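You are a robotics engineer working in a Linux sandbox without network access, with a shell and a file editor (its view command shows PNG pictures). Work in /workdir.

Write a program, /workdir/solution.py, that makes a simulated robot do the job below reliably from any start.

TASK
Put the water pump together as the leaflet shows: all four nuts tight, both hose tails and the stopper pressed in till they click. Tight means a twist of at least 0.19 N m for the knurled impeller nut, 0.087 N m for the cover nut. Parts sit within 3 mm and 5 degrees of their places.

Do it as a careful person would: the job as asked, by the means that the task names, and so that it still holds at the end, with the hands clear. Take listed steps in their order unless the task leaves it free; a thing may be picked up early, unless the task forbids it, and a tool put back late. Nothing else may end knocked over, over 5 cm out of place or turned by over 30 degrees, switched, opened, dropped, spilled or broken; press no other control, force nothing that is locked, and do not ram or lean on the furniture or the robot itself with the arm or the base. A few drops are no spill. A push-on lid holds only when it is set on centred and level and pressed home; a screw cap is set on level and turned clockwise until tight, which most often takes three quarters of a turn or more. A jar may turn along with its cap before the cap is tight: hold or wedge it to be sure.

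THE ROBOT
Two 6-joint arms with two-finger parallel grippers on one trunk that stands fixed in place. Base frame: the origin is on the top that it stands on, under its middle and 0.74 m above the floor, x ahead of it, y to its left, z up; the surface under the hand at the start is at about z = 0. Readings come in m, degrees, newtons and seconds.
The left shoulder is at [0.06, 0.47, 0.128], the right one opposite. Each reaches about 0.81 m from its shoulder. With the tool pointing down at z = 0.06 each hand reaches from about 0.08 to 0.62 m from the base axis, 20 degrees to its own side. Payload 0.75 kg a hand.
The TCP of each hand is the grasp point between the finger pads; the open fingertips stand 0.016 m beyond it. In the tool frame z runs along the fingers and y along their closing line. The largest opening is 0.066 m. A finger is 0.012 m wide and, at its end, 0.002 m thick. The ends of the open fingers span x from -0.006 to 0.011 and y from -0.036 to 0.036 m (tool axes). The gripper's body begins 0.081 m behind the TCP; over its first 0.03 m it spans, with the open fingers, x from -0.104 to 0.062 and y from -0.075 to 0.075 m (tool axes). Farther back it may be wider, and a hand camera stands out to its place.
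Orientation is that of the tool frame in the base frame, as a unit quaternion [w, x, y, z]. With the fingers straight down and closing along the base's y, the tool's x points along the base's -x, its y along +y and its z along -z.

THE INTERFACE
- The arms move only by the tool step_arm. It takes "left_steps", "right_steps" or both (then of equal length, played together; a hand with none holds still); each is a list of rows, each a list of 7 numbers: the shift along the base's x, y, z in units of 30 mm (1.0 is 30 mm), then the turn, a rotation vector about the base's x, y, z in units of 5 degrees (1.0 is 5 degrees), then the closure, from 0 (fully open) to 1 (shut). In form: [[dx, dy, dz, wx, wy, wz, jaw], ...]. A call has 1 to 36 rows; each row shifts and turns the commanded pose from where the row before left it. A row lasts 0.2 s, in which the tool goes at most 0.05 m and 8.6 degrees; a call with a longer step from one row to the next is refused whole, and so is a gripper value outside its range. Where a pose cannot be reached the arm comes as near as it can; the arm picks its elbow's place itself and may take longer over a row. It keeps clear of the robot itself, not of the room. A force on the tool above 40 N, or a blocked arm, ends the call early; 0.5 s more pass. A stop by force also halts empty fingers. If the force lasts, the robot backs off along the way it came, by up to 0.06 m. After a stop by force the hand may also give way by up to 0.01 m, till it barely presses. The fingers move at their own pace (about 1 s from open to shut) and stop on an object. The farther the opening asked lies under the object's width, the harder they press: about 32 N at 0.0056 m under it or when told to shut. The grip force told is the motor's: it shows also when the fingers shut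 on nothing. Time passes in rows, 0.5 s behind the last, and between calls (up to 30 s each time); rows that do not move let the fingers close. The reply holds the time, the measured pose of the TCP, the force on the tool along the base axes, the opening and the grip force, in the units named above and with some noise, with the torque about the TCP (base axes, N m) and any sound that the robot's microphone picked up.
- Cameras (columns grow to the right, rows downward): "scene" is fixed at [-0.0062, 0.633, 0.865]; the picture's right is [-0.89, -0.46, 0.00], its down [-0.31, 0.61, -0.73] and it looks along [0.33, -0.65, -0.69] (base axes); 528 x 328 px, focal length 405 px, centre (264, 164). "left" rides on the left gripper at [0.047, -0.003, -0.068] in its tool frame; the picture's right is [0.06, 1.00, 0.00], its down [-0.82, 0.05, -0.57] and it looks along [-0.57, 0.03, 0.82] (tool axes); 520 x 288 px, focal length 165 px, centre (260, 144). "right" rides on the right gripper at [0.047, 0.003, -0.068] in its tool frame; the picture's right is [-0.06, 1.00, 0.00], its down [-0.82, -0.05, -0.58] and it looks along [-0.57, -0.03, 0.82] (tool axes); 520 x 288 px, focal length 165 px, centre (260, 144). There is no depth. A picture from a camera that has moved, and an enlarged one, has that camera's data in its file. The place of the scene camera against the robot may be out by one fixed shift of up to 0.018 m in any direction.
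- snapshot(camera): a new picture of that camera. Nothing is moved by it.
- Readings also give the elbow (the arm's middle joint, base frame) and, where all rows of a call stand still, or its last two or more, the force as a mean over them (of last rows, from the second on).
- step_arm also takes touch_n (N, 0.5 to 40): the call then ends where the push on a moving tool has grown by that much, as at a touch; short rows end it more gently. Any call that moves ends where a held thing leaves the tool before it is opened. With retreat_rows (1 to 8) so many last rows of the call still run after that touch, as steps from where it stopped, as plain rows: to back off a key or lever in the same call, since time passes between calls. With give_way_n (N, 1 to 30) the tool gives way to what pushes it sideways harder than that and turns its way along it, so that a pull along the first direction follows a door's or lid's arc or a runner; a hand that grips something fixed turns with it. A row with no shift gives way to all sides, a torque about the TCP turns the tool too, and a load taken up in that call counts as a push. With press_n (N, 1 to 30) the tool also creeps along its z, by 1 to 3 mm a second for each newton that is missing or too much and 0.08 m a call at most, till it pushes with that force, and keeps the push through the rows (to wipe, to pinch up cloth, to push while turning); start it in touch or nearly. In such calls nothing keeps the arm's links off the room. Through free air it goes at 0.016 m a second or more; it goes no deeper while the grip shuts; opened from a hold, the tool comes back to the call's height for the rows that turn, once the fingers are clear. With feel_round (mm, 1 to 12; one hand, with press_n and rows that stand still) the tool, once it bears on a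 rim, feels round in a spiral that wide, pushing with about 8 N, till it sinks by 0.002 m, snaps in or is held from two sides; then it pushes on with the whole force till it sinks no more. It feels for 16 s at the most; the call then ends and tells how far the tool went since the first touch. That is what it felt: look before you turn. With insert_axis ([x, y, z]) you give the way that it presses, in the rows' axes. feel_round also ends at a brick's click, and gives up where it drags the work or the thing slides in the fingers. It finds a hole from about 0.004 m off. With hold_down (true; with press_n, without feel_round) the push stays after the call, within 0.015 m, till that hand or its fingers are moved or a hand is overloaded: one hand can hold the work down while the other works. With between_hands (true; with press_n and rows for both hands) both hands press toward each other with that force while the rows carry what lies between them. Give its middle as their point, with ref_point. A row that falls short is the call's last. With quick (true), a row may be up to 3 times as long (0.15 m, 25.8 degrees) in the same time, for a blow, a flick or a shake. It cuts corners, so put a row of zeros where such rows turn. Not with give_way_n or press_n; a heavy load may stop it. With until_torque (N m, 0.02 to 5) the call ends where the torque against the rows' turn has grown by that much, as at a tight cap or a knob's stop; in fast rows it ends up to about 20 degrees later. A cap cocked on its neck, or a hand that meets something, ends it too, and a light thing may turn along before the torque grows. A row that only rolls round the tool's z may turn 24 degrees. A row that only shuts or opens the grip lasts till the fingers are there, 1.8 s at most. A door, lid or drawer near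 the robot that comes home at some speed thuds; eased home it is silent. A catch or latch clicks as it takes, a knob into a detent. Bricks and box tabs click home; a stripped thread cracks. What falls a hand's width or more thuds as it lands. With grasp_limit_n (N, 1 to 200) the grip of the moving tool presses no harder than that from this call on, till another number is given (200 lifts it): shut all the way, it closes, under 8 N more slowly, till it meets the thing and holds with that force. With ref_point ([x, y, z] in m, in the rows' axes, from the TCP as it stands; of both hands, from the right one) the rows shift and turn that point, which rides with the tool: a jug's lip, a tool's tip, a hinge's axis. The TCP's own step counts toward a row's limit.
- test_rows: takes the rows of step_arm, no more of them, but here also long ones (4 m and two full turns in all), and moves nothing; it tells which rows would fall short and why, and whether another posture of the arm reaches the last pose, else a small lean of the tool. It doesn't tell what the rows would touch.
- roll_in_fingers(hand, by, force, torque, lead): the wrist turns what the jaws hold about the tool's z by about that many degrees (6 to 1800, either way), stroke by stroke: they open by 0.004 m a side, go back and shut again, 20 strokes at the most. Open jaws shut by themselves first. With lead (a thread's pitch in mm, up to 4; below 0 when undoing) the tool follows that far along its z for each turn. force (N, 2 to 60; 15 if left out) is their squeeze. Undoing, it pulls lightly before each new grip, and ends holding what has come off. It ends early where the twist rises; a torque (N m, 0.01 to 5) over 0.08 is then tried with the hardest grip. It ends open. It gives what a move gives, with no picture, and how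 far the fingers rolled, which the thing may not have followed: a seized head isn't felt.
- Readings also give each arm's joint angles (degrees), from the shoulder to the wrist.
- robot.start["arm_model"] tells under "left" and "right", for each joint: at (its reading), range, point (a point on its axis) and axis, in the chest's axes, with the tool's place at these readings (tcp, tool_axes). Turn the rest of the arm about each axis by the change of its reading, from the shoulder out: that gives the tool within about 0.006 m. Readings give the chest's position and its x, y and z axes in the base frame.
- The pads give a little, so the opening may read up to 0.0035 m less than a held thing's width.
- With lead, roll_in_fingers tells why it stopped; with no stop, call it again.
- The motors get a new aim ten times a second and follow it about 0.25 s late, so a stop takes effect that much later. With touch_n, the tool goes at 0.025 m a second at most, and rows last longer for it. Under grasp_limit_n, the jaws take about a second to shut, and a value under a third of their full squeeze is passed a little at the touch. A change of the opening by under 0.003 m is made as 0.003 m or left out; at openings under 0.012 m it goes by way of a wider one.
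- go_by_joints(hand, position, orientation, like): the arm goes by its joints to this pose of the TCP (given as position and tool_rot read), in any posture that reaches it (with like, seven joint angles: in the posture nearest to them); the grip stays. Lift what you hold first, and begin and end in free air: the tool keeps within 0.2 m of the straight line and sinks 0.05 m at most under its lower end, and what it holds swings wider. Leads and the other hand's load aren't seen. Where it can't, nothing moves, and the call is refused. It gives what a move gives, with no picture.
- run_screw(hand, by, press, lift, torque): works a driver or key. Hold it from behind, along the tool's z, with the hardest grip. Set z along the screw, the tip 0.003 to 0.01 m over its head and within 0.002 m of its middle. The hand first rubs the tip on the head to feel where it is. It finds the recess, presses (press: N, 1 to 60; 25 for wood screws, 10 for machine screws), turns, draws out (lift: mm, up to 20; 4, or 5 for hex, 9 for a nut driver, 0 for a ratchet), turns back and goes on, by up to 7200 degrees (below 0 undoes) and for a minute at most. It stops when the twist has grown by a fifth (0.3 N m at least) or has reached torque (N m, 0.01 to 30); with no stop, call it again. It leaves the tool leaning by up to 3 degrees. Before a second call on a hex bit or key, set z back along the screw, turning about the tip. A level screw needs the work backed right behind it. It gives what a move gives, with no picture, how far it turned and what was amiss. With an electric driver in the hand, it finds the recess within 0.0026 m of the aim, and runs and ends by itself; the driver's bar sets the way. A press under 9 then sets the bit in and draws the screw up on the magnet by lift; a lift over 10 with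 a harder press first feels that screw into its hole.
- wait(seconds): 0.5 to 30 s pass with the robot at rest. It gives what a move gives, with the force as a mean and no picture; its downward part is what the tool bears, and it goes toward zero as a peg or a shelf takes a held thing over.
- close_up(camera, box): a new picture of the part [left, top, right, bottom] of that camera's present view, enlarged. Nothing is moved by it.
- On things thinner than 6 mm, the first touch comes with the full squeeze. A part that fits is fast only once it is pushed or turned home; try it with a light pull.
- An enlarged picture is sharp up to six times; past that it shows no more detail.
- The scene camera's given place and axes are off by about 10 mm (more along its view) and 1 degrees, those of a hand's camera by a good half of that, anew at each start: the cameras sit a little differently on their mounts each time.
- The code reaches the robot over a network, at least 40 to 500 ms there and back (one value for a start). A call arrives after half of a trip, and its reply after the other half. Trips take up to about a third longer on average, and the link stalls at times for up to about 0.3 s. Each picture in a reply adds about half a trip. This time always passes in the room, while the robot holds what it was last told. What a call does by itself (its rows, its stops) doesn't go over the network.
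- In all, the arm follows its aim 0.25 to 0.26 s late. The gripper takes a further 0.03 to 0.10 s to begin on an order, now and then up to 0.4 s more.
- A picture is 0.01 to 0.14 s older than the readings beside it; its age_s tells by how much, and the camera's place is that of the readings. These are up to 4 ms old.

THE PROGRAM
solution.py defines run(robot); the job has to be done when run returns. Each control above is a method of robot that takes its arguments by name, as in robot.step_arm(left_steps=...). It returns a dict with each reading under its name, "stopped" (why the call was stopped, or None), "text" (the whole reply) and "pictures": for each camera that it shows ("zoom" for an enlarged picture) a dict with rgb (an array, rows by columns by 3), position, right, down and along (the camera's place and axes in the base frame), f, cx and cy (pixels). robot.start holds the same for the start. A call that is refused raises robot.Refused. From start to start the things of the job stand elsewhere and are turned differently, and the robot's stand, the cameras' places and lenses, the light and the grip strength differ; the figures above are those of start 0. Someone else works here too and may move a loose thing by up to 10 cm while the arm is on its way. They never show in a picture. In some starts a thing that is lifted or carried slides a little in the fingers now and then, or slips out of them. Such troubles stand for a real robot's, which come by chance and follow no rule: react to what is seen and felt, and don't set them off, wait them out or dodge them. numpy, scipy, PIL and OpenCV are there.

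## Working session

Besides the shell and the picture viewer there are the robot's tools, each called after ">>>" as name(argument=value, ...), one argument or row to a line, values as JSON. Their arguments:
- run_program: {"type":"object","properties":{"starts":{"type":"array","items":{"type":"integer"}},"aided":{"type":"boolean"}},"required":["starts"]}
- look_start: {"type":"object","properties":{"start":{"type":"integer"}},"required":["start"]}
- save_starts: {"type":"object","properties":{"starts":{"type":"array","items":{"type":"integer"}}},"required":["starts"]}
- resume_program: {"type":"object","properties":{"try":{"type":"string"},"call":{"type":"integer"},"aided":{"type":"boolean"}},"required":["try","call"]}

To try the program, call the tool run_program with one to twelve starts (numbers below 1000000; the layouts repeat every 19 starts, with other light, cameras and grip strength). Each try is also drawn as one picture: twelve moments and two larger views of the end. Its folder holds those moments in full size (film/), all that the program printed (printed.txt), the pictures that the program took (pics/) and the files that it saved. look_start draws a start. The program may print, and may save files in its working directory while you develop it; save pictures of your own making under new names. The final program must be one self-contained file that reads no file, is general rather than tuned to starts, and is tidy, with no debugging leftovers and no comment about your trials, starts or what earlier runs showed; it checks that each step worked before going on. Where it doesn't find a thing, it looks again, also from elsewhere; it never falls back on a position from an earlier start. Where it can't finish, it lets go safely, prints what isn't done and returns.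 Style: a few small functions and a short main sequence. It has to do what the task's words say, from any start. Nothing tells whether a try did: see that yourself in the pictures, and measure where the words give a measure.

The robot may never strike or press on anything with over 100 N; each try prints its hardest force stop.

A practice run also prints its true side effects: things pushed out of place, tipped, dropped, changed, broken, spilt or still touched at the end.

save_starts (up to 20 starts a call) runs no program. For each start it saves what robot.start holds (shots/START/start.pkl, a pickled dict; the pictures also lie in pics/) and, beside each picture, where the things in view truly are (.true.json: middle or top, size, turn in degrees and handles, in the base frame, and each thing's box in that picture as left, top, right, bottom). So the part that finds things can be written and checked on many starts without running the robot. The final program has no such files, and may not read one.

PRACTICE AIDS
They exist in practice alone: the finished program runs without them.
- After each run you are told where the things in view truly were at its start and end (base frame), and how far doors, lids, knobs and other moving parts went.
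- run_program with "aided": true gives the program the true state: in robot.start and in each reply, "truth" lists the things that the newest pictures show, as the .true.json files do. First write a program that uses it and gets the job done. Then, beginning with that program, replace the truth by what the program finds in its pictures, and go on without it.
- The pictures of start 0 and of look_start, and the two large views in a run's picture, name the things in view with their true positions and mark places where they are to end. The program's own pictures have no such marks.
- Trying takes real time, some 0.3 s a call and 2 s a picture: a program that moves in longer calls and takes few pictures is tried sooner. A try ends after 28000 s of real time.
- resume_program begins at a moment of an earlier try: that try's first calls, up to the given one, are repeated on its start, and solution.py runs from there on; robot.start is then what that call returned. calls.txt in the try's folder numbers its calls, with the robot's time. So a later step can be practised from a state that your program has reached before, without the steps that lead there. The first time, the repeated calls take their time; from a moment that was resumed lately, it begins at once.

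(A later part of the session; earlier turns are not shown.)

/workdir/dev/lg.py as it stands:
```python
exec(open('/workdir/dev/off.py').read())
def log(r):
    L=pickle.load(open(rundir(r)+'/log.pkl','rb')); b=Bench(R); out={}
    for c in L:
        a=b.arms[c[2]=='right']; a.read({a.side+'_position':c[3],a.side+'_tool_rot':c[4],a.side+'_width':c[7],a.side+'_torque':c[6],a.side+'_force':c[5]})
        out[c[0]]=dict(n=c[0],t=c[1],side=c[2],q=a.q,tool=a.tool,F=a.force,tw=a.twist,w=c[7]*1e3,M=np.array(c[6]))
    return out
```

```bash
cd /workdir && cat src/c_parts.py; cat dev/harness.py; cat dev/smoke.py
```

```text
# ---------------------------------------------------------------- the things of the job

STUDS = ray(np.array([0, 120, 240])) * 49
BOARD_TOP, FLANGE_TOP, FULL_OPENING = 0.012, 0.137, 0.066
PUMP_LEVELS = FLANGE_TOP + np.array([1, 10.4, 31]) * MM     # the two flanges and the studs' tops

MOTOR = Shape((0, 0, 0, "0 -12 blue, 58 -12 blue, 58 0 blue, 0 0"),
              (0, 0, 0, "5 0 any ~, 5 34.6 metal, 4 34.6 metal ~, 4 46 metal ~, 3 47 metal, 0 47"),
              *[(x, y, 0, "3 0 metal ~, 3 29 metal ~, 2 30 metal, 0 30") for x, y, _ in STUDS])
MOTOR_BODY = Shape((0, 0, 0, "0 -125 any, 56 -125 any, 56 -12 any, 0 -12"))
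MOTOR_FOOT = Shape((0, 0, 4, "0 -125 black, 70 -125 black, 70 -113 black, 0 -113"))
RING = Shape((0, 0, 0, "5.35 0 black, 15 0 black, 15 4.8 black, 13.15 4.8 white, 13.15 9 white, 5.35 9 any, 5.35 0 ~"))
SEAL = Shape((0, 0, 0, "5.3 0 black, 12 0 black, 12 4.5 any, 11 5 any ~, 11 10.8 any ~, 12 10.8 metal, 12 14 pale,"
                       "5.3 14 black, 5.3 0 ~"))
IMPELLER = Shape((0, 0, 0, "5.15 0 brass, 23.65 0 brass, 28.5 0 brass ~, 28.5 8.5 brass, 23.65 8.5 brass, 11 8.5 brass,"
                           "11 14 brass, 5.15 14 any, 5.15 0 ~"))
KNURLED = Shape((0, 0, 0, "4.15 0 metal, 12.8 0 metal, 12.8 11 metal, 4.15 11 any, 4.15 0 ~"))
GASKET = Shape((0, 0, 0, "35.6 0 red, 58 0 red, 58 3 red, 35.6 3 red, 35.6 0 ~"),
               *[(x, y, 0, "3.5 3.01 any ~, 3.4 3.01") for x, y, _ in STUDS])
COVER = Shape((0, 0, 0, "0 0 blue, 58 0 blue, 58 7.4 blue, 34.4 7.4 blue, 34.4 50 blue, 0 50"),
              *[(0, y, 0, "13.5 50 blue, 13.5 67.8 blue, 9.25 67.8 any, 9.25 52 ~") for y in (17.45, -17.45)],
              (24, 0, 0, "7.05 50 blue, 7.05 67.8 blue, 4.1 67.8 any, 4.1 52 ~"),
              *[(x, y, 0, "3.35 7.41 any ~, 3.25 7.41") for x, y, _ in STUDS])
NUT = Shape((0, 0, 6, "0 0 metal, 5.12 0 metal, 5.12 18.3 metal, 0 18.3"), (0, 0, 0, "3.15 -0.01 any, 3.2 -0.01 ~"),
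            (0, 0, 0, "3.2 18.31 any ~, 3.15 18.31"))
STOPPER = Shape((0, 0, 0, "0 0 yellow, 2.85 0 yellow, 4.05 1.5 yellow ~, 4.05 15.9 yellow, 7 15.9 yellow, 7 30 yellow, 0 30"))
STRAINER = Shape((0, 0, 0, "0 28 black, 8.8 28 black ~, 8.8 0 metal, 12.5 0 metal, 12.5 28.9 metal, 9 32 pale, 0 32"))
BLACK_TAIL, ORANGE_TAIL = (
    Shape((0, 0, 0, f"0 0 {p}, 7.9 0 {p}, 9.15 1.5 {p} ~, 9.15 16"), (0, 0, 8, f"0 16 {p}, 12.5 16 {p}, 12.5 26.1 {p}, 0 26.1"),
          (0, 0, 0, f"8.5 26.1 {p}, 7.15 34 {p} ~, 8.5 34 {p}, 7.15 42 {p} ~, 8.5 42 {p}, 7 50 {p}, 4.8 50 any, 0 50"))
    for p in ("black", "orange"))


# A nut's pitch, the grip's height over its seat (mm), the longest stroke, the grip to run it down (N), its twist when tight (N m).
Thread = namedtuple("Thread", "pitch height stroke grip twist")


class Thing:
    """A part of the pump. Lengths are in mm, and heights run along its own axis."""
    T = None            # its pose, once that is known
    mounted = False     # whether it is on the pump
    score = 0           # how sure its picture was
    tilts = [0]         # how its axis may stand when it is laid down
    fallen = False      # after a mishap, it may lie any way up and on other things
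    period = 15         # turned by this angle, it is the same
    two_ended = False   # either end may be up
    reach = 0           # how far from its axis it is gripped
    force = 200         # the hardest grip (N)
    lean = 30           # how far the hand may lean from its axis to put it on
    lever = 0.7         # up to which lever (m) a shoulder bears it with ease
    landmark = None     # what shows where its base is, if that is hidden
    bears_on = ()       # what it takes down to the seat with it
    bite = 2.5          # sunk this far, it is surely on
    let_go = 0          # the height over its seat at which the fingers open
    top = None          # the height of the face to press on, and the opening for that
    tight_fit = False   # it has to be pressed home
    push = 33           # the force (N, as read) at which pressing ends if nothing clicks
    thread = None       # if it is a nut
    slack = 2.0         # how far over its seat it may seem to stand in the end

    def __init__(self, name, shape, base=None, seat=(0, 0, 0), entry=0, width=0, heights=(), **facts):
        """Its seat is a place on its base; at the entry height over that, it first meets its shaft, stud or socket."""
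        self.name, self.shape, self.base, self.seat = name, shape, base, pose(np.multiply(seat, MM))
        self.entry, self.width, self.heights = entry, width * MM, heights
        vars(self).update(facts)
        self.spins = spin(np.arange(0, 360, self.period))

    @property
    def middle(self):
        return carry(self.T, self.shape.middle)

    @property
    def place(self):
        return self.base.T @ self.seat

    @property
    def height(self):
        return gap(self.place, self.T)[2]

    @property
    def on_its_head(self):
        return 90 not in self.tilts and angle(self.T[:3, 2], UP) > 125

    def lose(self):
        self.T, self.score, self.fallen = None, 0, True

    def symmetries(self):
        flip = rise(2 * self.shape.middle[2]) @ pose(turn=[180, 0, 0])
        return np.concatenate([self.spins, self.spins @ flip]) if self.two_ended else self.spins

    def grips(self, slew=0):
        """Poses of the hand in the part's frame, and a cost for each. A deep grip is best; one by the ends is for need.

        With a slew, the fingers come at the part askew and straighten it as they shut."""
        turns, flips = (range(0, self.period, 15), (0, 180)) if self.reach else (range(0, self.period, 180), [0])
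        leans = range(-135, 136, 15) if self.period <= 15 else range(-45, 46, 15)
        turn, lean, height, depth, flip = np.array(list(product(turns, leans, self.heights, (4, 2, 0), flips)), float).T
        place = pose(np.c_[0 * turn, 0 * turn + self.reach, height] * MM, [slew, 0, 0])
        grips = spin(turn) @ place @ leaning(0, lean, flip) @ rise(depth * MM)
        end_on = (lean == flip / 3 - 30) * (self.lean > 30)     # the camera would not see how a slender part is tipped
        cost = (4 - depth) / 2 + np.abs(height - self.heights[0]) / 3 + 2 * end_on
        if self.period > 15:
            return grips, cost
        shifts = np.array([(0, 0, 3), (0, 0, 1.5), (0, 0, 0), (3, 0, 1.5), (-3, 0, 1.5)]) * MM
        return np.r_[grips, pose(self.shape.middle, [90 + slew / 2, 0, 0]) @ pose(shifts)], np.r_[cost, 2, 3, 4, 7, 7]

    def span(self, grips):
        """The part's width between the fingers in these grips."""
        return np.where(np.abs(grips[..., 2, 1]) > 0.7, 2 * self.shape.middle[2], self.width)


def pump_parts(motor):
    """The parts in the leaflet's order."""
    gasket = Thing("gasket", GASKET, motor, (0, 0, 0), 30, 22.4, [1.2], period=120, reach=46.8, force=15, let_go=25.5, slack=30)
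    cover = Thing("cover", COVER, motor, (0, 0, 3), 27, 62, [57.5, 60], period=360, lever=0.445, bears_on=[gasket], top=(67.8, 10))
    return [Thing("ceramic ring", RING, motor, (0, 0, 0), 47, 30, [5.5, 7, 2], top=(9, 14)),
            Thing("shaft seal", SEAL, motor, (0, 0, 9), 38, 24, [7, 9], tilts=(0, 90), top=(14, 14), tight_fit=True),
            Thing("impeller", IMPELLER, motor, (0, 0, 23), 24, 57, [5.5, 7], top=(14, 13)),
            Thing("impeller nut", KNURLED, motor, (0, 0, 37), 10, 26, [6, 8], tilts=(0, 90), two_ended=True, bite=0.7, let_go=8,
                  thread=Thread(1.25, 5, 40, 16, 0.19), slack=1.6),
            gasket, cover,
            *[Thing(f"cover nut {i + 1}", NUT, motor, stud + 10.4 * UP, 19.6, 11.5, [11, 13], tilts=(90, 0), two_ended=True,
                    landmark=cover, lean=65, let_go=6, thread=Thread(1, 16, 48, 200, 0.087), slack=0.9) for i, stud in enumerate(STUDS)],
            Thing("stopper", STOPPER, cover, (24, 0, 51.9), 15.9, 14, [23, 25], tilts=(90, 180), lean=65, let_go=5,
                  top=(30, 6), tight_fit=True, push=38),
            *[Thing(f"{colour} hose tail", shape, cover, (0, y, 51.8), 16, 26, [21], tilts=(90, 0), lean=65, let_go=5,
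                    top=(26.1, 19.5), tight_fit=True, push=38)
              for colour, shape, y in (("black", BLACK_TAIL, 17.45), ("orange", ORANGE_TAIL, -17.45))],
            Thing("strainer", STRAINER, cover, (0, 17.45, 77.9), 24, 25, [21, 17], tilts=(0, 90), lean=65, top=(32, 8))]


def finger_edges(width):
    """The edges of both fingers that their own camera sees against the table."""
    lines = []
    for side in (-1, 1):
        y = width / MM / 2
        lines += [[(4.9 + 0.207 * d, side * (y + 1.75 + 0.438 * d), -d) for d in (1, 22)],
                  [(-4.9 - 0.355 * d, side * (y - 0.07 + 0.1 * d), -d) for d in (1, 22)],
                  [(x, side * y, 0) for x in (-4.2, 4.2)]]
    return Shape(lines=lines)


def finger_planes(width):
    """Each finger, a little enlarged, as the planes that bound it (inside is negative)."""
    return [np.array([[0, 0, 1, -0.8 * MM], [1, 0, 0.21, -5.7 * MM], [-1, 0, 0.36, -5.7 * MM],
                      [0, -side, -0.1, width / 2 - 0.8 * MM], [0, side, 0.45, -width / 2 - 2.6 * MM]])
            for side in (-1, 1)]


def hand_points(width):
    """Points on the hand, each with the room (last column) that it needs round it."""
    fingers = [(x * (4.9 + (0.207 if x > 0 else 0.355) * d), side * (width / MM / 2 + y), -d, d / 12)
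               for d in (0, 5, 10, 16, 23, 31, 40, 55, 75) for x in (-1, 0, 1) for side in (-1, 1)
               for y in (0.1 * d, 1.75 + 0.44 * d)]
    body = product((-38, 0, 30), (-75, -38, 0, 38, 75), (-97, -130), [10])
    bracket = [(x, y, z, 10) for x, z in ((-68, -106), (-97, -106), (-105, -120), (-112, -137), (-75, -155)) for y in (-25, 0, 25)]
    camera = product([60], (-22, 22), (-79, -105), [10])
    return np.array([*fingers, *body, *bracket, *camera, (0, 0, -180, 45)]) * MM
np.set_printoptions(precision=1,suppress=True,linewidth=200)
cv2.setNumThreads(1)
TN={'motor':'pump motor','ceramic ring':'ceramic seal ring','shaft seal':'sprung shaft seal','impeller':'brass impeller','impeller nut':'knurled impeller nut','gasket':'pump gasket','cover':'pump cover','cover nut':'cover nut','black hose tail':'black hose tail','orange hose tail':'orange hose tail','stopper':'priming stopper','strainer':'inlet strainer'}
class D: n=0; t=0; depth=0; trace=[]; calls=[]; shots=[]; view=None; truth=[]; bench=None; stat={}; t0=time.time(); fails=[]; used=[]; sounds=[]
def LOG(*a): D.trace.append('%4d %s%s'%(D.n,' '*D.depth,' '.join(str(x) for x in a)))
class Abort(BaseException): pass
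class Skip(Abort): pass
MAXCALLS,MAXREAL,MAXPART=3000,7000,700; D.n0=0
class Counted:
    def __init__(s,r,start): s.r=r; s.start=start; s.Refused=r.Refused
    def __getattr__(s,k):
        f=getattr(s.r,k)
        def call(**kw):
            if D.n>MAXCALLS or time.time()-D.t0>MAXREAL: raise Abort
            if D.n-D.n0>MAXPART: D.n0=D.n; raise Skip
            D.n+=1; out=f(**kw); D.t=out.get('t',D.t)
            if out.get('stopped'): LOG('STOP',k,out['stopped'])
            if k=='close_up': D.truth=out.get('truth') or []
            else:
                side='left' if 'left_steps' in kw or kw.get('hand')=='left' else 'right'
                D.calls.append((D.n,D.t,side,*[out[side+'_'+x] for x in('position','tool_rot','force','torque','width')]))
                ex=[l for l in out['text'].split('\n') if l.strip() and not l.startswith(('left_','right_','chest','t:','truth','left joints','right joints','stopped','stops so far'))]
                if k=='go_by_joints': D.stat['anchor']=D.stat.get('anchor',0)+1
                if ex and k!='go_by_joints': LOG('TEXT',' / '.join(ex)[:200],'')
            return out
        return call
SHAPES={id(v):k for k,v in list(globals().items()) if isinstance(v,Shape)}
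_view=Arm.view
def view_(s,*a):
    v=_view(s,*a); v.rec=dict(n=D.n,side=s.side,jpg=cv2.imencode('.jpg',v.rgb[...,::-1],[cv2.IMWRITE_JPEG_QUALITY,90])[1],f=v.f,cx=v.centre[0]+.5,cy=v.centre[1]+.5,T=v.T,q=v.q,hand=s.hand,fingers=v.fingers,fits={},truth=[{k:t[k] for k in('name','centre','yaw','tilt')} for t in D.truth if 'centre' in t],tag='')
    D.shots.append(v.rec); D.view=v; return v
Arm.view=view_
_fit=fit
def fit(views,shape,*a,**k):
    T,s=_fit(views,shape,*a,**k); r=views[0].rec; nm=SHAPES.get(id(shape))
    if nm and s>=r['fits'].get(nm,(0,0))[1]: r['fits'][nm]=(T,s); r['screens']=[(SHAPES[id(x)],y) for x,y in views[0].screens]
    return T,s
def true_off(th,T):
    c=[t for t in D.truth if t['name']==TN[th.name.rstrip('123 ')]]
    if not c or th.name=='motor': return ''
    m=carry(T,th.shape.middle); t=min(c,key=lambda t:norm(m-t['centre'])); return 'true%s tilt %d/%d'%(np.round((t['centre']-m)*1e3).astype(int),t['tilt'],angle(T[:3,2],UP))
def show(x):
    if isinstance(x,Thing): return x.name
    if isinstance(x,Arm): return x.side[0]
    if isinstance(x,Blob): return f'{x.place[:2]*1e3} {x.area:.0f} {x.tints[0]}'
    if isinstance(x,(float,np.floating)): return '%.3g'%x
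    if isinstance(x,(int,bool,np.bool_)): return str(x)
    if isinstance(x,np.ndarray) and x.shape==(3,): return str(x*(1e3 if 0<np.abs(x).max()<.7 and x[2]!=0 else 1))
    return ''
def wrap(name,after=None,block=False,owner=None):
    f=getattr(owner,name) if owner else globals().get(name)
    if not f: return
    def g(*a,**k):
        head=name+' '+' '.join(filter(None,map(show,a))); D.stat[name]=D.stat.get(name,0)+1
        if block: LOG(head); D.depth+=1
        n0=len(D.calls)
        try: r=f(*a,**k)
        except Exception as e:
            if not hasattr(e,'seen'):
                e.seen=1; LOG('!!',name,repr(e)); D.fails.append(f'{D.n}:{name}')
                if not isinstance(e,(Failed,GiveUp)): LOG(traceback.format_exc()[-900:])
            raise
        finally: D.depth-=block
        D.used=D.calls[n0:]
        if after:
            t=after(r,*a)
            if t is not None: LOG('=' if block else head,t)
        return r
    setattr(owner,name,g) if owner else globals().update({name:g})
def _sight(r,b,a,th,*x):
    D.view.rec['tag']=f'{th.name} {r[1]:.2f}'; return f'{r[1]:.2f} {gap(th.T,r[0])[:5]} {true_off(th,r[0])}'
def _seat(r,b,a,th,*x):
    s=max(f[1] for f in D.view.rec['fits'].values()); D.view.rec['tag']=f'seat {th.name} {s:.2f}'; return f'{s:.2f} {gap(th.place,th.T)[:5]} {true_off(th,th.T)}'
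def _rec(r,v,th,blob):
    if r[0]<.3: return
    v.rec['tag']+=f' {th.name[:9]} {r[0]:.2f}'; return f'{r[0]:.2f} {carry(r[1],th.shape.middle)*1e3} {true_off(th,r[1])}'
def _plan(w,b,th,*x): return "NO WAY" if w is None else f"{w.arm.side} lean {angle((th.T@w.grip)[:3,2],-UP):.0f}/{angle(((th.place if w.spot is None else w.spot)@w.grip)[:3,2],-UP):.0f} tip {w.grip[:3,3]*1e3} open {w.opening*1e3:.0f}{' slew'*(not np.allclose(w.approach,w.grip))}{'' if w.spot is None else ' RELAY %s'%(w.spot[:3,3]*1e3)}"
wrap('sight',_sight); wrap('see_on_seat',_seat); wrap('recognise',_rec); wrap('plan',_plan)
wrap('probe',lambda r,b,a,th,s:f'{r} {gap(th.place,a.hand@a.hold)[:5]-[0,0,th.entry,0,0]} F{a.force}')
wrap('arrive',lambda r,a,T,p=np.eye(4),*x:f'{gap(a.hand@p,T@p)[:3]} x{len(D.used)}',owner=Arm); wrap('shut',lambda r,a,*x:'%.1f'%(a.width*1e3),owner=Arm)
wrap('touch_down',lambda r,a,*x:' '.join('%.1f/%.0f'%(c[3][2]*1e3,c[5][2]) for c in D.used))
wrap('tighten',lambda r,a,*x:f'{r} '+' '.join('%d'%round(100*c[6][2]) for c in D.used)[-260:],True)
wrap('press',lambda r,*x:f'{r} '+' '.join('%.1f/%.0f'%(c[3][2]*1e3,c[5][2]) for c in D.used[-14:]),True)
wrap('screw',lambda r,*x:f'{r} z '+' '.join('%.0f'%(c[3][2]*1e3) for c in D.used[::3]),True); wrap('stroke_plan',lambda r,*x:f'{r[0].side} lean {angle(r[1][:3,2],-UP):.0f} stroke {r[2]}'); wrap('press_plan',lambda r,*x:f'{r[0].side} lean {angle(r[1][:3,2],-UP):.0f}'); wrap('sight_motor',lambda r,*x:'%.2f'%r[1])
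wrap('get_bearings',lambda r,b,*x:f"motor {b.motor.T[:3,3]*1e3} yaw {bearing(b.motor.T[:2,0]):.1f} leaflet {carry(inv(b.site),b.leaflet[0][:3,3])*1e3} {b.leaflet[2][1]:.3f} trims {b.arms[0].trim} {b.arms[1].trim}",True)
wrap('note_clutter',lambda r,b,*x:f"balls {len(b.balls)} board {np.array(b.board[1])*1e3} {np.array(b.board[2])*1e3} scores {[round(float(t.score),2) for t in b.things]}")
for _n in 'pick put_on set_down secure sweep examine come_clear line_up release inspect calibrate seek_on_pump rake'.split(): wrap(_n,None,True)
for _n in 'locate check_hold find_again fetch turn take_view find_leaflet find_motor'.split(): wrap(_n)
wrap('travel',owner=Bench); wrap('line',owner=Arm); wrap('play',owner=Arm); wrap('learn_lens',owner=Arm)
def checkpoint(b,tag):
    A=[{k:(v.name if isinstance(v,Thing) else v) for k,v in vars(a).items() if k not in('robot','reply','other')} for a in b.arms]
    st=dict(n=D.n,arms=A,things={t.name:{k:getattr(t,k) for k in('T','mounted','score')} for t in [b.motor,*b.things]},
            rest={k:v for k,v in vars(b).items() if k not in('arms','motor','things')},rng=RNG.bit_generator.state)
    st['rest']['ground']=st['rest']['ground'][::8].astype(np.float32)
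    pickle.dump(st,open(f'ck_{tag}.pkl','wb')); LOG('CK',tag,'t',D.t,'real',int(time.time()-D.t0)); dump(False)
def restore(b,st):
    by={t.name:t for t in [b.motor,*b.things]}
    for k,v in st['things'].items(): vars(by[k]).update(v)
    for a,d in zip(b.arms,st['arms']): vars(a).update(d); a.held=by.get(a.held)
    vars(b).update(st['rest']); D.n=st['n']; RNG.bit_generator.state=st['rng']
def dump(all=True):
    open('trace.txt','w').write('\n'.join(D.trace)+'\n')
    if all:
        for i in range(0,len(D.shots),400): pickle.dump(D.shots[i:i+400],open(f'shots{i//400}.pkl','wb'))
        pickle.dump(D.calls,open('log.pkl','wb'))
_install,_bearings,_survey,_run=install,get_bearings,survey,run
SUMMARY=[]; SKIP=set(); UNTIL=99; D.skip=0
def get_bearings(b,*a):
    D.bench=b
    if CK: restore(b,CK); SKIP.update(t.name for t in b.things if t.mounted); D.skip=bool(b.board); D.n0=D.n
    else: _bearings(b,*a); D.n0=D.n; checkpoint(b,'cal')
def survey(b,*a,**k):
    if not D.skip: _survey(b,*a,**k)
    D.skip=0
def install(b,th,*a):
    i=b.things.index(th)
    if th.name in SKIP or i>UNTIL: return
    D.n0=D.n; checkpoint(b,str(i)); LOG('####',th.name); D.stat.clear(); D.fails.clear()
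    try: _install(b,th,*a)
    except (Skip,Failed,GiveUp):
        SUMMARY.append('SKIP'); LOG('SKIPPED')
        if i in(4,5) or b.bumps>5: raise Abort
        if i<3: SKIP.update(t.name for t in b.things[:4])
        if i==10: SKIP.add('strainer')
        th.fallen=False
        for arm in b.arms:
            with suppress(Failed): come_clear(b,arm)
    finally: SUMMARY.append(f"{i}:"+''.join(f"{c}{D.stat[k]}" for c,k in zip('kpPs',('pick','probe','press','screw')) if D.stat.get(k,0)>(c=='k'))+(f'!{len(D.fails)}'*bool(D.fails)))
def run(robot):
    try: _run(Counted(robot,START0 if CK else robot.start))
    except Abort: SUMMARY.append('ABORT')
    except Exception: LOG(traceback.format_exc()); print(traceback.format_exc()[-400:])
    print(' '.join(SUMMARY),'real',int(time.time()-D.t0)); LOG('SUMMARY',*SUMMARY); dump()
# offline smoke test: a fake robot that follows its commands; perception is stubbed
import runpy,os,sys
os.chdir('/tmp'); G={'__name__':'sol'}; exec(open('/workdir/solution.py').read(),G); globals().update(G)
st=pickle.load(open('/workdir/runs/044_start%s/ck_0.pkl'%sys.argv[1],'rb'))
class Fake:
    start=START0
    class Refused(Exception): pass
    def __init__(s): s.r={k:v for k,v in START0.items() if k!='pictures'}; s.r.update(text='',stopped=None); s.T={}
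    def step_arm(s,**kw):
        side='left' if 'left_steps' in kw else 'right'; a=B.arms[side=='right']; rows=np.array(kw[side+'_steps']); assert len(rows)<=36
        T=pose(a.shoulder)@forward(a.aim)[2][0]; x,y,z,w=Rotation.from_matrix(T[:3,:3]).as_quat()
        s.r[side+'_position']=T[:3,3]; s.r[side+'_tool_rot']=[w,x,y,z]; s.r[side+'_torque']=[0,0,.5]
        s.r[side+'_width']=(1-rows[-1,6])*.066 if rows[-1,6]<1 else float(CUR[0].span(inv(a.hand)@CUR[0].T if 0 else inv(CUR[0].T)@a.hand))-.001
        s.r[side+'_force']=[0,0,39 if sys._getframe(1) and any(f.name=='press' for f in traceback.extract_stack()) else 0]
        return dict(s.r)
    def go_by_joints(s,**kw): return dict(s.r)
B=Bench(Counted(Fake(),START0)); restore(B,st); CUR=[None]; D.n0=D.n
G['sight']=lambda b,a,th,*x:(th.T,.9)
def sos(b,a,th): th.T=th.place@rise(.0005)
G['see_on_seat']=sos; Thing.lose=lambda s:None
for th in B.things:
    CUR[0]=th
    if th.T is not None: G['install'](B,th,(Failed,))
print(SUMMARY); print('\n'.join(l for l in D.trace if '!!' in l or '_plan' in l))
```

```bash
cd /workdir && cat dev/nutlog.py; cat /tmp/t5.py; cat dev/tr; ls runs | tail -14; grep -n "screw\|####\|!!" runs/049_start106/trace.txt | cut -c1-260 | sed -n 1,40p
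```

```text
exec(open('/workdir/dev/lg.py').read())
import sys
run,tag=sys.argv[1:3]; L=log(run); b=bench_at(run,tag); th=b.things[int(tag)]; print('seat',th.place[:3,3]*1e3)
for r in sys.argv[3:]:
  lo,hi,*st=map(int,r.split('-'))
  for n in range(lo,hi+1,*st):
    if n in L: c=L[n]; a=b.arms[c['side']=='right']; T=a.hands(c['q'])[0]; print(n,'nut in hand',np.round(carry(inv(T),carry(th.place,[0,0,.016]))*1e3,1),np.round(c['q']).astype(int),np.round(c['F']@T[:3,:3]).astype(int),'w %.1f tw %.2f'%(c['w'],c['tw']))
exec(open('/workdir/dev/lg.py').read())
import sys
L=log(sys.argv[1])
for n in range(int(sys.argv[2]),int(sys.argv[3])+1):
    if n in L: c=L[n]; print(n,c['side'][0],np.round(carry(c['tool'],[.0025,0,.016])*1e3,1),np.round(c['q']).astype(int),np.round(c['F']).astype(int),'%.1f'%c['w'])
#!/bin/bash
# tr run from to [grep -v pattern]
d=$(ls -d /workdir/runs/$1 2>/dev/null || ls -d /workdir/runs/*_start$1 | tail -1)
awk -v a=$2 -v b=$3 '($1+0>=a && $1+0<=b){f=1} ($1+0>b){f=0} f' $d/trace.txt | grep -Ev "${4:-^$}" | sed -E 's/ +/ /g; s/\[ /[/g; s/\. / /g; s/\.\]/]/g; s/-0 /0 /g; s/ \]/]/g' | cut -c1-${W:-170}
048_start98
048_start99
049_start103
049_start105
049_start106
049_start107
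049_start108
049_start109
049_start110
049_start111
049_start113
049_start115
049_start119
049_start120
57: 241 #### ceramic ring
80: 277 #### shaft seal
122: 353 #### impeller
145: 390 #### impeller nut
175: 438  screw impeller nut
188: 522 #### gasket
211: 553 #### cover
234: 601 #### cover nut 1
249: 631  !! arrive Failed('the right hand does not get to its place')
274: 671  !! play HeldUp('the right arm was held up')
309: 749  screw cover nut 1
317: 797   !! play Failed('the left hand lost its hold or fell short')
325: 809  screw cover nut 1
334: 849    !! play Failed('the left hand lost its hold or fell short')
342: 862  screw cover nut 1
350: 879    !! turn Failed('the fingers have slipped off the cover nut 1')
358: 891  screw cover nut 1
373: 919 #### cover nut 2
409: 980  screw cover nut 2
424:1052 #### cover nut 3
454:1113  screw cover nut 3
469:1186 #### stopper
503:1241 #### black hose tail
537:1296 #### orange hose tail
591:1386 #### strainer
```

```bash
cd /workdir && W=200 dev/tr 106 601 918 'sight|CK' ; OMP_NUM_THREADS=1 python3 dev/nutlog.py 106 6 760-797
```

```text
 601 see_on_seat l cover 0.83 [-0.8 -0.5 0.1 0 -0.1] true[1 -6 0] tilt 0/0
 601 #### cover nut 1
 601 RAKE [142.2 -227.4 3.5]
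 601 rake cover nut 1
 608 arrive r [0.8 0.5 0.3] x2
 609 come_clear l
 611 come_clear r
 615 sweep [142.2 -227.4 3.5]
 618 examine [139.2 -162] 115 2 0
 620 recognise cover nut 3 [140 -163.9] 103 2 0.69 [139.5 -156.1 3.5] true[-3 -3 2] tilt 90/89
 620 recognise strainer [140 -163.9] 103 2 0.37 [136.6 -163.4 25.9] true[264 277 2] tilt 0/90
 620 plan cover nut 1 0.333 right lean 45/45 tip [0 0 11] open 26 slew
 620 pick cover nut 1
 625 arrive r [0.4 0.7 1] x1
 631 !! arrive Failed('the right hand does not get to its place')
 631 come_clear l
 633 come_clear r
 637 sweep [139.9 -157.2 2.7]
 640 examine [139 -157] 123 2 0
 643 recognise cover nut 3 [136.9 -163.4] 107 2 0.63 [139.6 -156.3 3.8] true[-3 -3 1] tilt 90/90
 643 plan cover nut 1 0.667 right lean 15/0 tip [0 0 13] open 24 slew RELAY [296.5 -390.3 5.1]
 643 pick cover nut 1
 648 arrive r [0.7 0.1 0] x1
 650 arrive r [-0.3 0.1 -0.1] x1
 651 shut r 200 9.1
 653 set_down r
 656 arrive r [-1.1 0.9 0] x1
 659 touch_down r 4.97 22.4/3 21.0/9 21.0/13
 659 release r
 662 plan cover nut 1 0.667 right lean 31/60 tip [1.7 0 10] open 24
 662 pick cover nut 1
 668 arrive r [-1.8 -1.1 -0.5] x1
 671 STOP step_arm stopped in row 10 (right hand): the force on the tool passed its limit at 40 N (the readings are from after the stop); the commanded pose is now the measured one
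 671 !! play HeldUp('the right arm was held up')
 671 come_clear l
 673 come_clear r
 677 sweep [304.1 -390.1 -1.5]
 681 examine [305.3 -386.9] 125 2 0
 683 recognise cover nut 3 [299.7 -388.6] 106 2 0.67 [306.2 -386.4 4.8] true[-8 -6 0] tilt 90/89
 683 plan cover nut 1 1 right lean 30/60 tip [0 0 11] open 24
 683 pick cover nut 1
 688 arrive r [-0.4 -0.1 1.1] x1
 692 arrive r [-0.1 0.4 0] x3
 693 shut r 200 10.3
 695 put_on r cover nut 1
 695 line_up r cover nut 1
 703 arrive r 0.3 1.8 [0 -0.1 1.6] x3
 708 touch_down r 2.38 3.5 185.3/1 182.7/2 182.6/2 182.5/3 182.5/7
 708 probe r cover nut 1 [0.2 -0.4 0] False [1.3 0.7 -0.7 0 0.4] F[2.7 1 7]
 718 arrive r 0.3 1.8 [0.1 -0.4 0] x9
 724 touch_down r 3.98 3.5 187.6/3 182.8/1 182.8/2 182.8/4 182.8/4 182.7/7
 724 probe r cover nut 1 [0.7 -1.3 0] False [1.2 0.1 -0.5 -0.1 0.7] F[-2.4 -3 7.1]
 733 arrive r 0.3 1.8 [0.1 0.1 -0.2] x8
 737 touch_down r 4.25 3.5 184.5/0 181.9/0 180.1/1 178.2/0
 738 probe r cover nut 1 [-0.3 0.6 0] True [0.2 1.2 -5 -0.8 0.9] F[-7.2 -5.9 0.1]
 740 release r
 743 secure cover nut 1
 743 inspect cover nut 1
 749 see_on_seat l cover nut 1 0.82 [-0.1 -0.9 5.5 -0.2 0] true[2 -5 1] tilt 180/0
 749 screw cover nut 1
 749 stroke_plan cover nut 1 left lean 15 stroke 48
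 757 arrive l [-0.1 0.5 0.7] x4
 758 see_on_seat l cover nut 1 0.83 [0.6 -0.1 4.7 0.3 -0.3] true[0 -5 1] tilt 180/0
 764 arrive l [0.2 0 -0.5] x5
 797 STOP step_arm stopped in row 11 (left hand): the held thing left the tool; the commanded pose is now the measured one
 797 !! play Failed('the left hand lost its hold or fell short')
 797 come_clear l
 801 come_clear r
 803 secure cover nut 1
 803 inspect cover nut 1
 809 see_on_seat l cover nut 1 0.90 [-0.1 -0.7 0.1 0.2 0] true[2 -5 1] tilt 180/0
 809 screw cover nut 1
 809 stroke_plan cover nut 1 left lean 10 stroke 48
 819 arrive l [0.5 0 -4.2] x6
 820 see_on_seat l cover nut 1 0.80 [0.6 0.1 -0.6 0.6 0.4] true[0 -5 1] tilt 180/0
 825 arrive l [0.6 -0.1 0.9] x4
 829 tighten l cover nut 1 48
 849 STOP step_arm stopped in row 2 (left hand): the held thing left the tool; the commanded pose is now the measured one
 849 !! play Failed('the left hand lost its hold or fell short')
 849 come_clear l
 854 come_clear r
 856 secure cover nut 1
 856 inspect cover nut 1
 862 see_on_seat l cover nut 1 0.93 [-0.2 -0.6 -0.6 0.3 0.1] true[2 -5 1] tilt 180/0
 862 screw cover nut 1
 862 stroke_plan cover nut 1 left lean 15 stroke 48
 870 arrive l [0.3 -0.1 3.1] x3
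 871 see_on_seat l cover nut 1 0.82 [0.4 0.1 -1.3 0.2 0.2] true[0 -5 1] tilt 180/0
 876 arrive l [0.3 0.7 0.3] x4
 877 tighten l cover nut 1 48
 879 !! turn Failed('the fingers have slipped off the cover nut 1')
 879 come_clear l
 883 come_clear r
 885 secure cover nut 1
 885 inspect cover nut 1
 891 see_on_seat l cover nut 1 0.93 [-0.2 -0.6 -0.6 0.3 0.1] true[2 -5 1] tilt 180/0
 891 screw cover nut 1
 891 stroke_plan cover nut 1 left lean 15 stroke 48
 902 arrive l [-0.2 0.3 -0.9] x7
 903 see_on_seat l cover nut 1 0.80 [0.6 0 -1.3 0.4 0.4] true[0 -5 1] tilt 180/0
 905 arrive l [-0.1 0.2 -0.8] x1
 906 tighten l cover nut 1 48
 913 = True -1 10 -12 10 -2 7 7
 914 = True z 217 215 204 210 176 178 185
 914 inspect cover nut 1
seat [327.39   6.   147.4 ]
760 nut in hand [-0.6  1.  -0.6] [-54  53  26 -17  99 -57] [ 5 12  5] w 18.5 tw -0.04
761 nut in hand [-0.3  2.8 -0.5] [-54  53  26 -17  99 -58] [ 6 13  6] w 18.5 tw 0.01
762 nut in hand [  2.7   1.2 -11.7] [-54  54  26 -17  99 -57] [ -8 -16  -5] w 18.5 tw 0.04
763 nut in hand [ 0.9  1.5 -5.5] [-54  54  25 -17 100 -58] [ -8 -15  -5] w 18.5 tw 0.04
764 nut in hand [-0.3  1.6 -1.7] [-54  53  25 -17 100 -58] [4 8 5] w 18.5 tw -0.00
765 nut in hand [-0.5  1.8  5.8] [-54  53  23 -17 101 -34] [-3 -3 -3] w 18.5 tw 0.03
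766 nut in hand [ 2.8  0.1 -7.4] [-54  55  24 -17 100 -34] [-13 -12 -14] w 11.0 tw 0.14
767 nut in hand [-0.8  1.2  1. ] [-55  53  24 -17 100 -34] [13 13 19] w 10.3 tw 0.04
768 nut in hand [-0.1  0.6 -2.9] [-54  54  24 -17 100 -34] [4 2 1] w 10.8 tw 0.15
769 nut in hand [ 0.4  0.6 -4.2] [-55  54  24 -17 100 -34] [-3 -3  0] w 11.0 tw 0.13
770 nut in hand [-0.1  0.5 -3.5] [-55  54  24 -17 100 -34] [14 12 12] w 11.0 tw 0.11
771 nut in hand [ 1.8  0.6 -2.2] [-54  54  24 -17 100 -34] [-10  -8  -2] w 10.8 tw 0.15
772 nut in hand [ 0.8  0.7 -1.7] [-54  54  24 -17 100 -35] [0 0 0] w 10.6 tw 0.14
773 nut in hand [0.2 1.1 0.4] [-54  54  24 -17 100 -34] [12 10  6] w 10.1 tw 0.08
774 nut in hand [ 0.8  1.  -0.5] [-54  54  24 -17 100 -34] [ 3  0 -2] w 10.1 tw 0.16
775 nut in hand [ 1.2  0.9 -2.4] [-54  54  25 -17 100 -34] [-1 -2 -4] w 10.6 tw 0.14
776 nut in hand [ 1.1  0.8 -1.7] [-54  54  24 -17 100 -34] [-13  -9  -7] w 10.3 tw 0.09
777 nut in hand [ 0.5  0.4 -3.4] [-54  54  25 -17 100 -35] [ 0 -1  1] w 10.8 tw 0.14
778 nut in hand [-0.3  0.8 -0.6] [-54  53  24 -17 100 -35] [10  8  6] w 10.1 tw 0.08
779 nut in hand [ 0.5  0.9 -0.5] [-54  54  24 -17 100 -34] [ -8  -8 -10] w 10.1 tw 0.11
780 nut in hand [ 1.2  0.8 -2.2] [-54  54  24 -17 100 -34] [-13 -11 -12] w 10.3 tw 0.15
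781 nut in hand [ 1.9  0.4 -4.7] [-54  54  24 -17 100 -34] [-3 -4 -3] w 10.8 tw 0.16
782 nut in hand [ 0.7  0.5 -3.1] [-55  54  24 -17 100 -35] [8 7 9] w 10.6 tw 0.16
783 nut in hand [-0.6  0.6 -1.3] [-55  54  24 -17 100 -35] [7 4 1] w 10.1 tw 0.07
784 nut in hand [ 0.4  0.5 -2.5] [-54  54  24 -17 100 -34] [-1 -2 -4] w 10.3 tw 0.12
785 nut in hand [ 0.6  0.6 -2.2] [-54  54  24 -17 100 -35] [-11 -10  -6] w 10.1 tw 0.13
786 nut in hand [ 0.1  0.7 -1.2] [-55  54  24 -17 100 -35] [14 11  7] w 10.1 tw 0.06
787 nut in hand [ 0.   0.3 -4.6] [-55  54  24 -17 100 -35] [-9 -8 -8] w 10.6 tw 0.14
788 nut in hand [ 0.1  0.1 -5.8] [-55  54  25 -17 100 -34] [13 10 13] w 10.8 tw 0.06
789 nut in hand [-1.   0.7 -0.4] [-55  53  25 -17 100 -34] [0 3 8] w 9.6 tw 0.07
790 nut in hand [-0.7  0.9  1.3] [-54  53  24 -17 100 -34] [ -9  -8 -15] w 9.4 tw 0.08
791 nut in hand [ 1.3  0.6 -3. ] [-54  54  24 -17 100 -34] [ 3  2 -1] w 10.1 tw 0.13
792 nut in hand [ 0.9  0.4 -3.4] [-55  54  24 -17 100 -34] [8 4 3] w 10.1 tw 0.08
793 nut in hand [-0.2 -0.1 -4. ] [-55  54  25 -17 100 -34] [15 11 12] w 10.3 tw 0.05
794 nut in hand [-0.5  0.2 -2.7] [-55  54  24 -17 100 -34] [13 12 10] w 10.1 tw 0.04
795 nut in hand [ 0.4  0.2 -4.6] [-54  54  24 -17 100 -34] [7 3 3] w 10.3 tw 0.13
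796 nut in hand [ 0.4  0.2 -3.4] [-55  54  25 -17 100 -34] [ 5  6 12] w 10.1 tw 0.01
797 nut in hand [-0.6  0.7  4.2] [-54  53  25 -17 100 -36] [-2 -2 -1] w 0.0 tw -0.01
```

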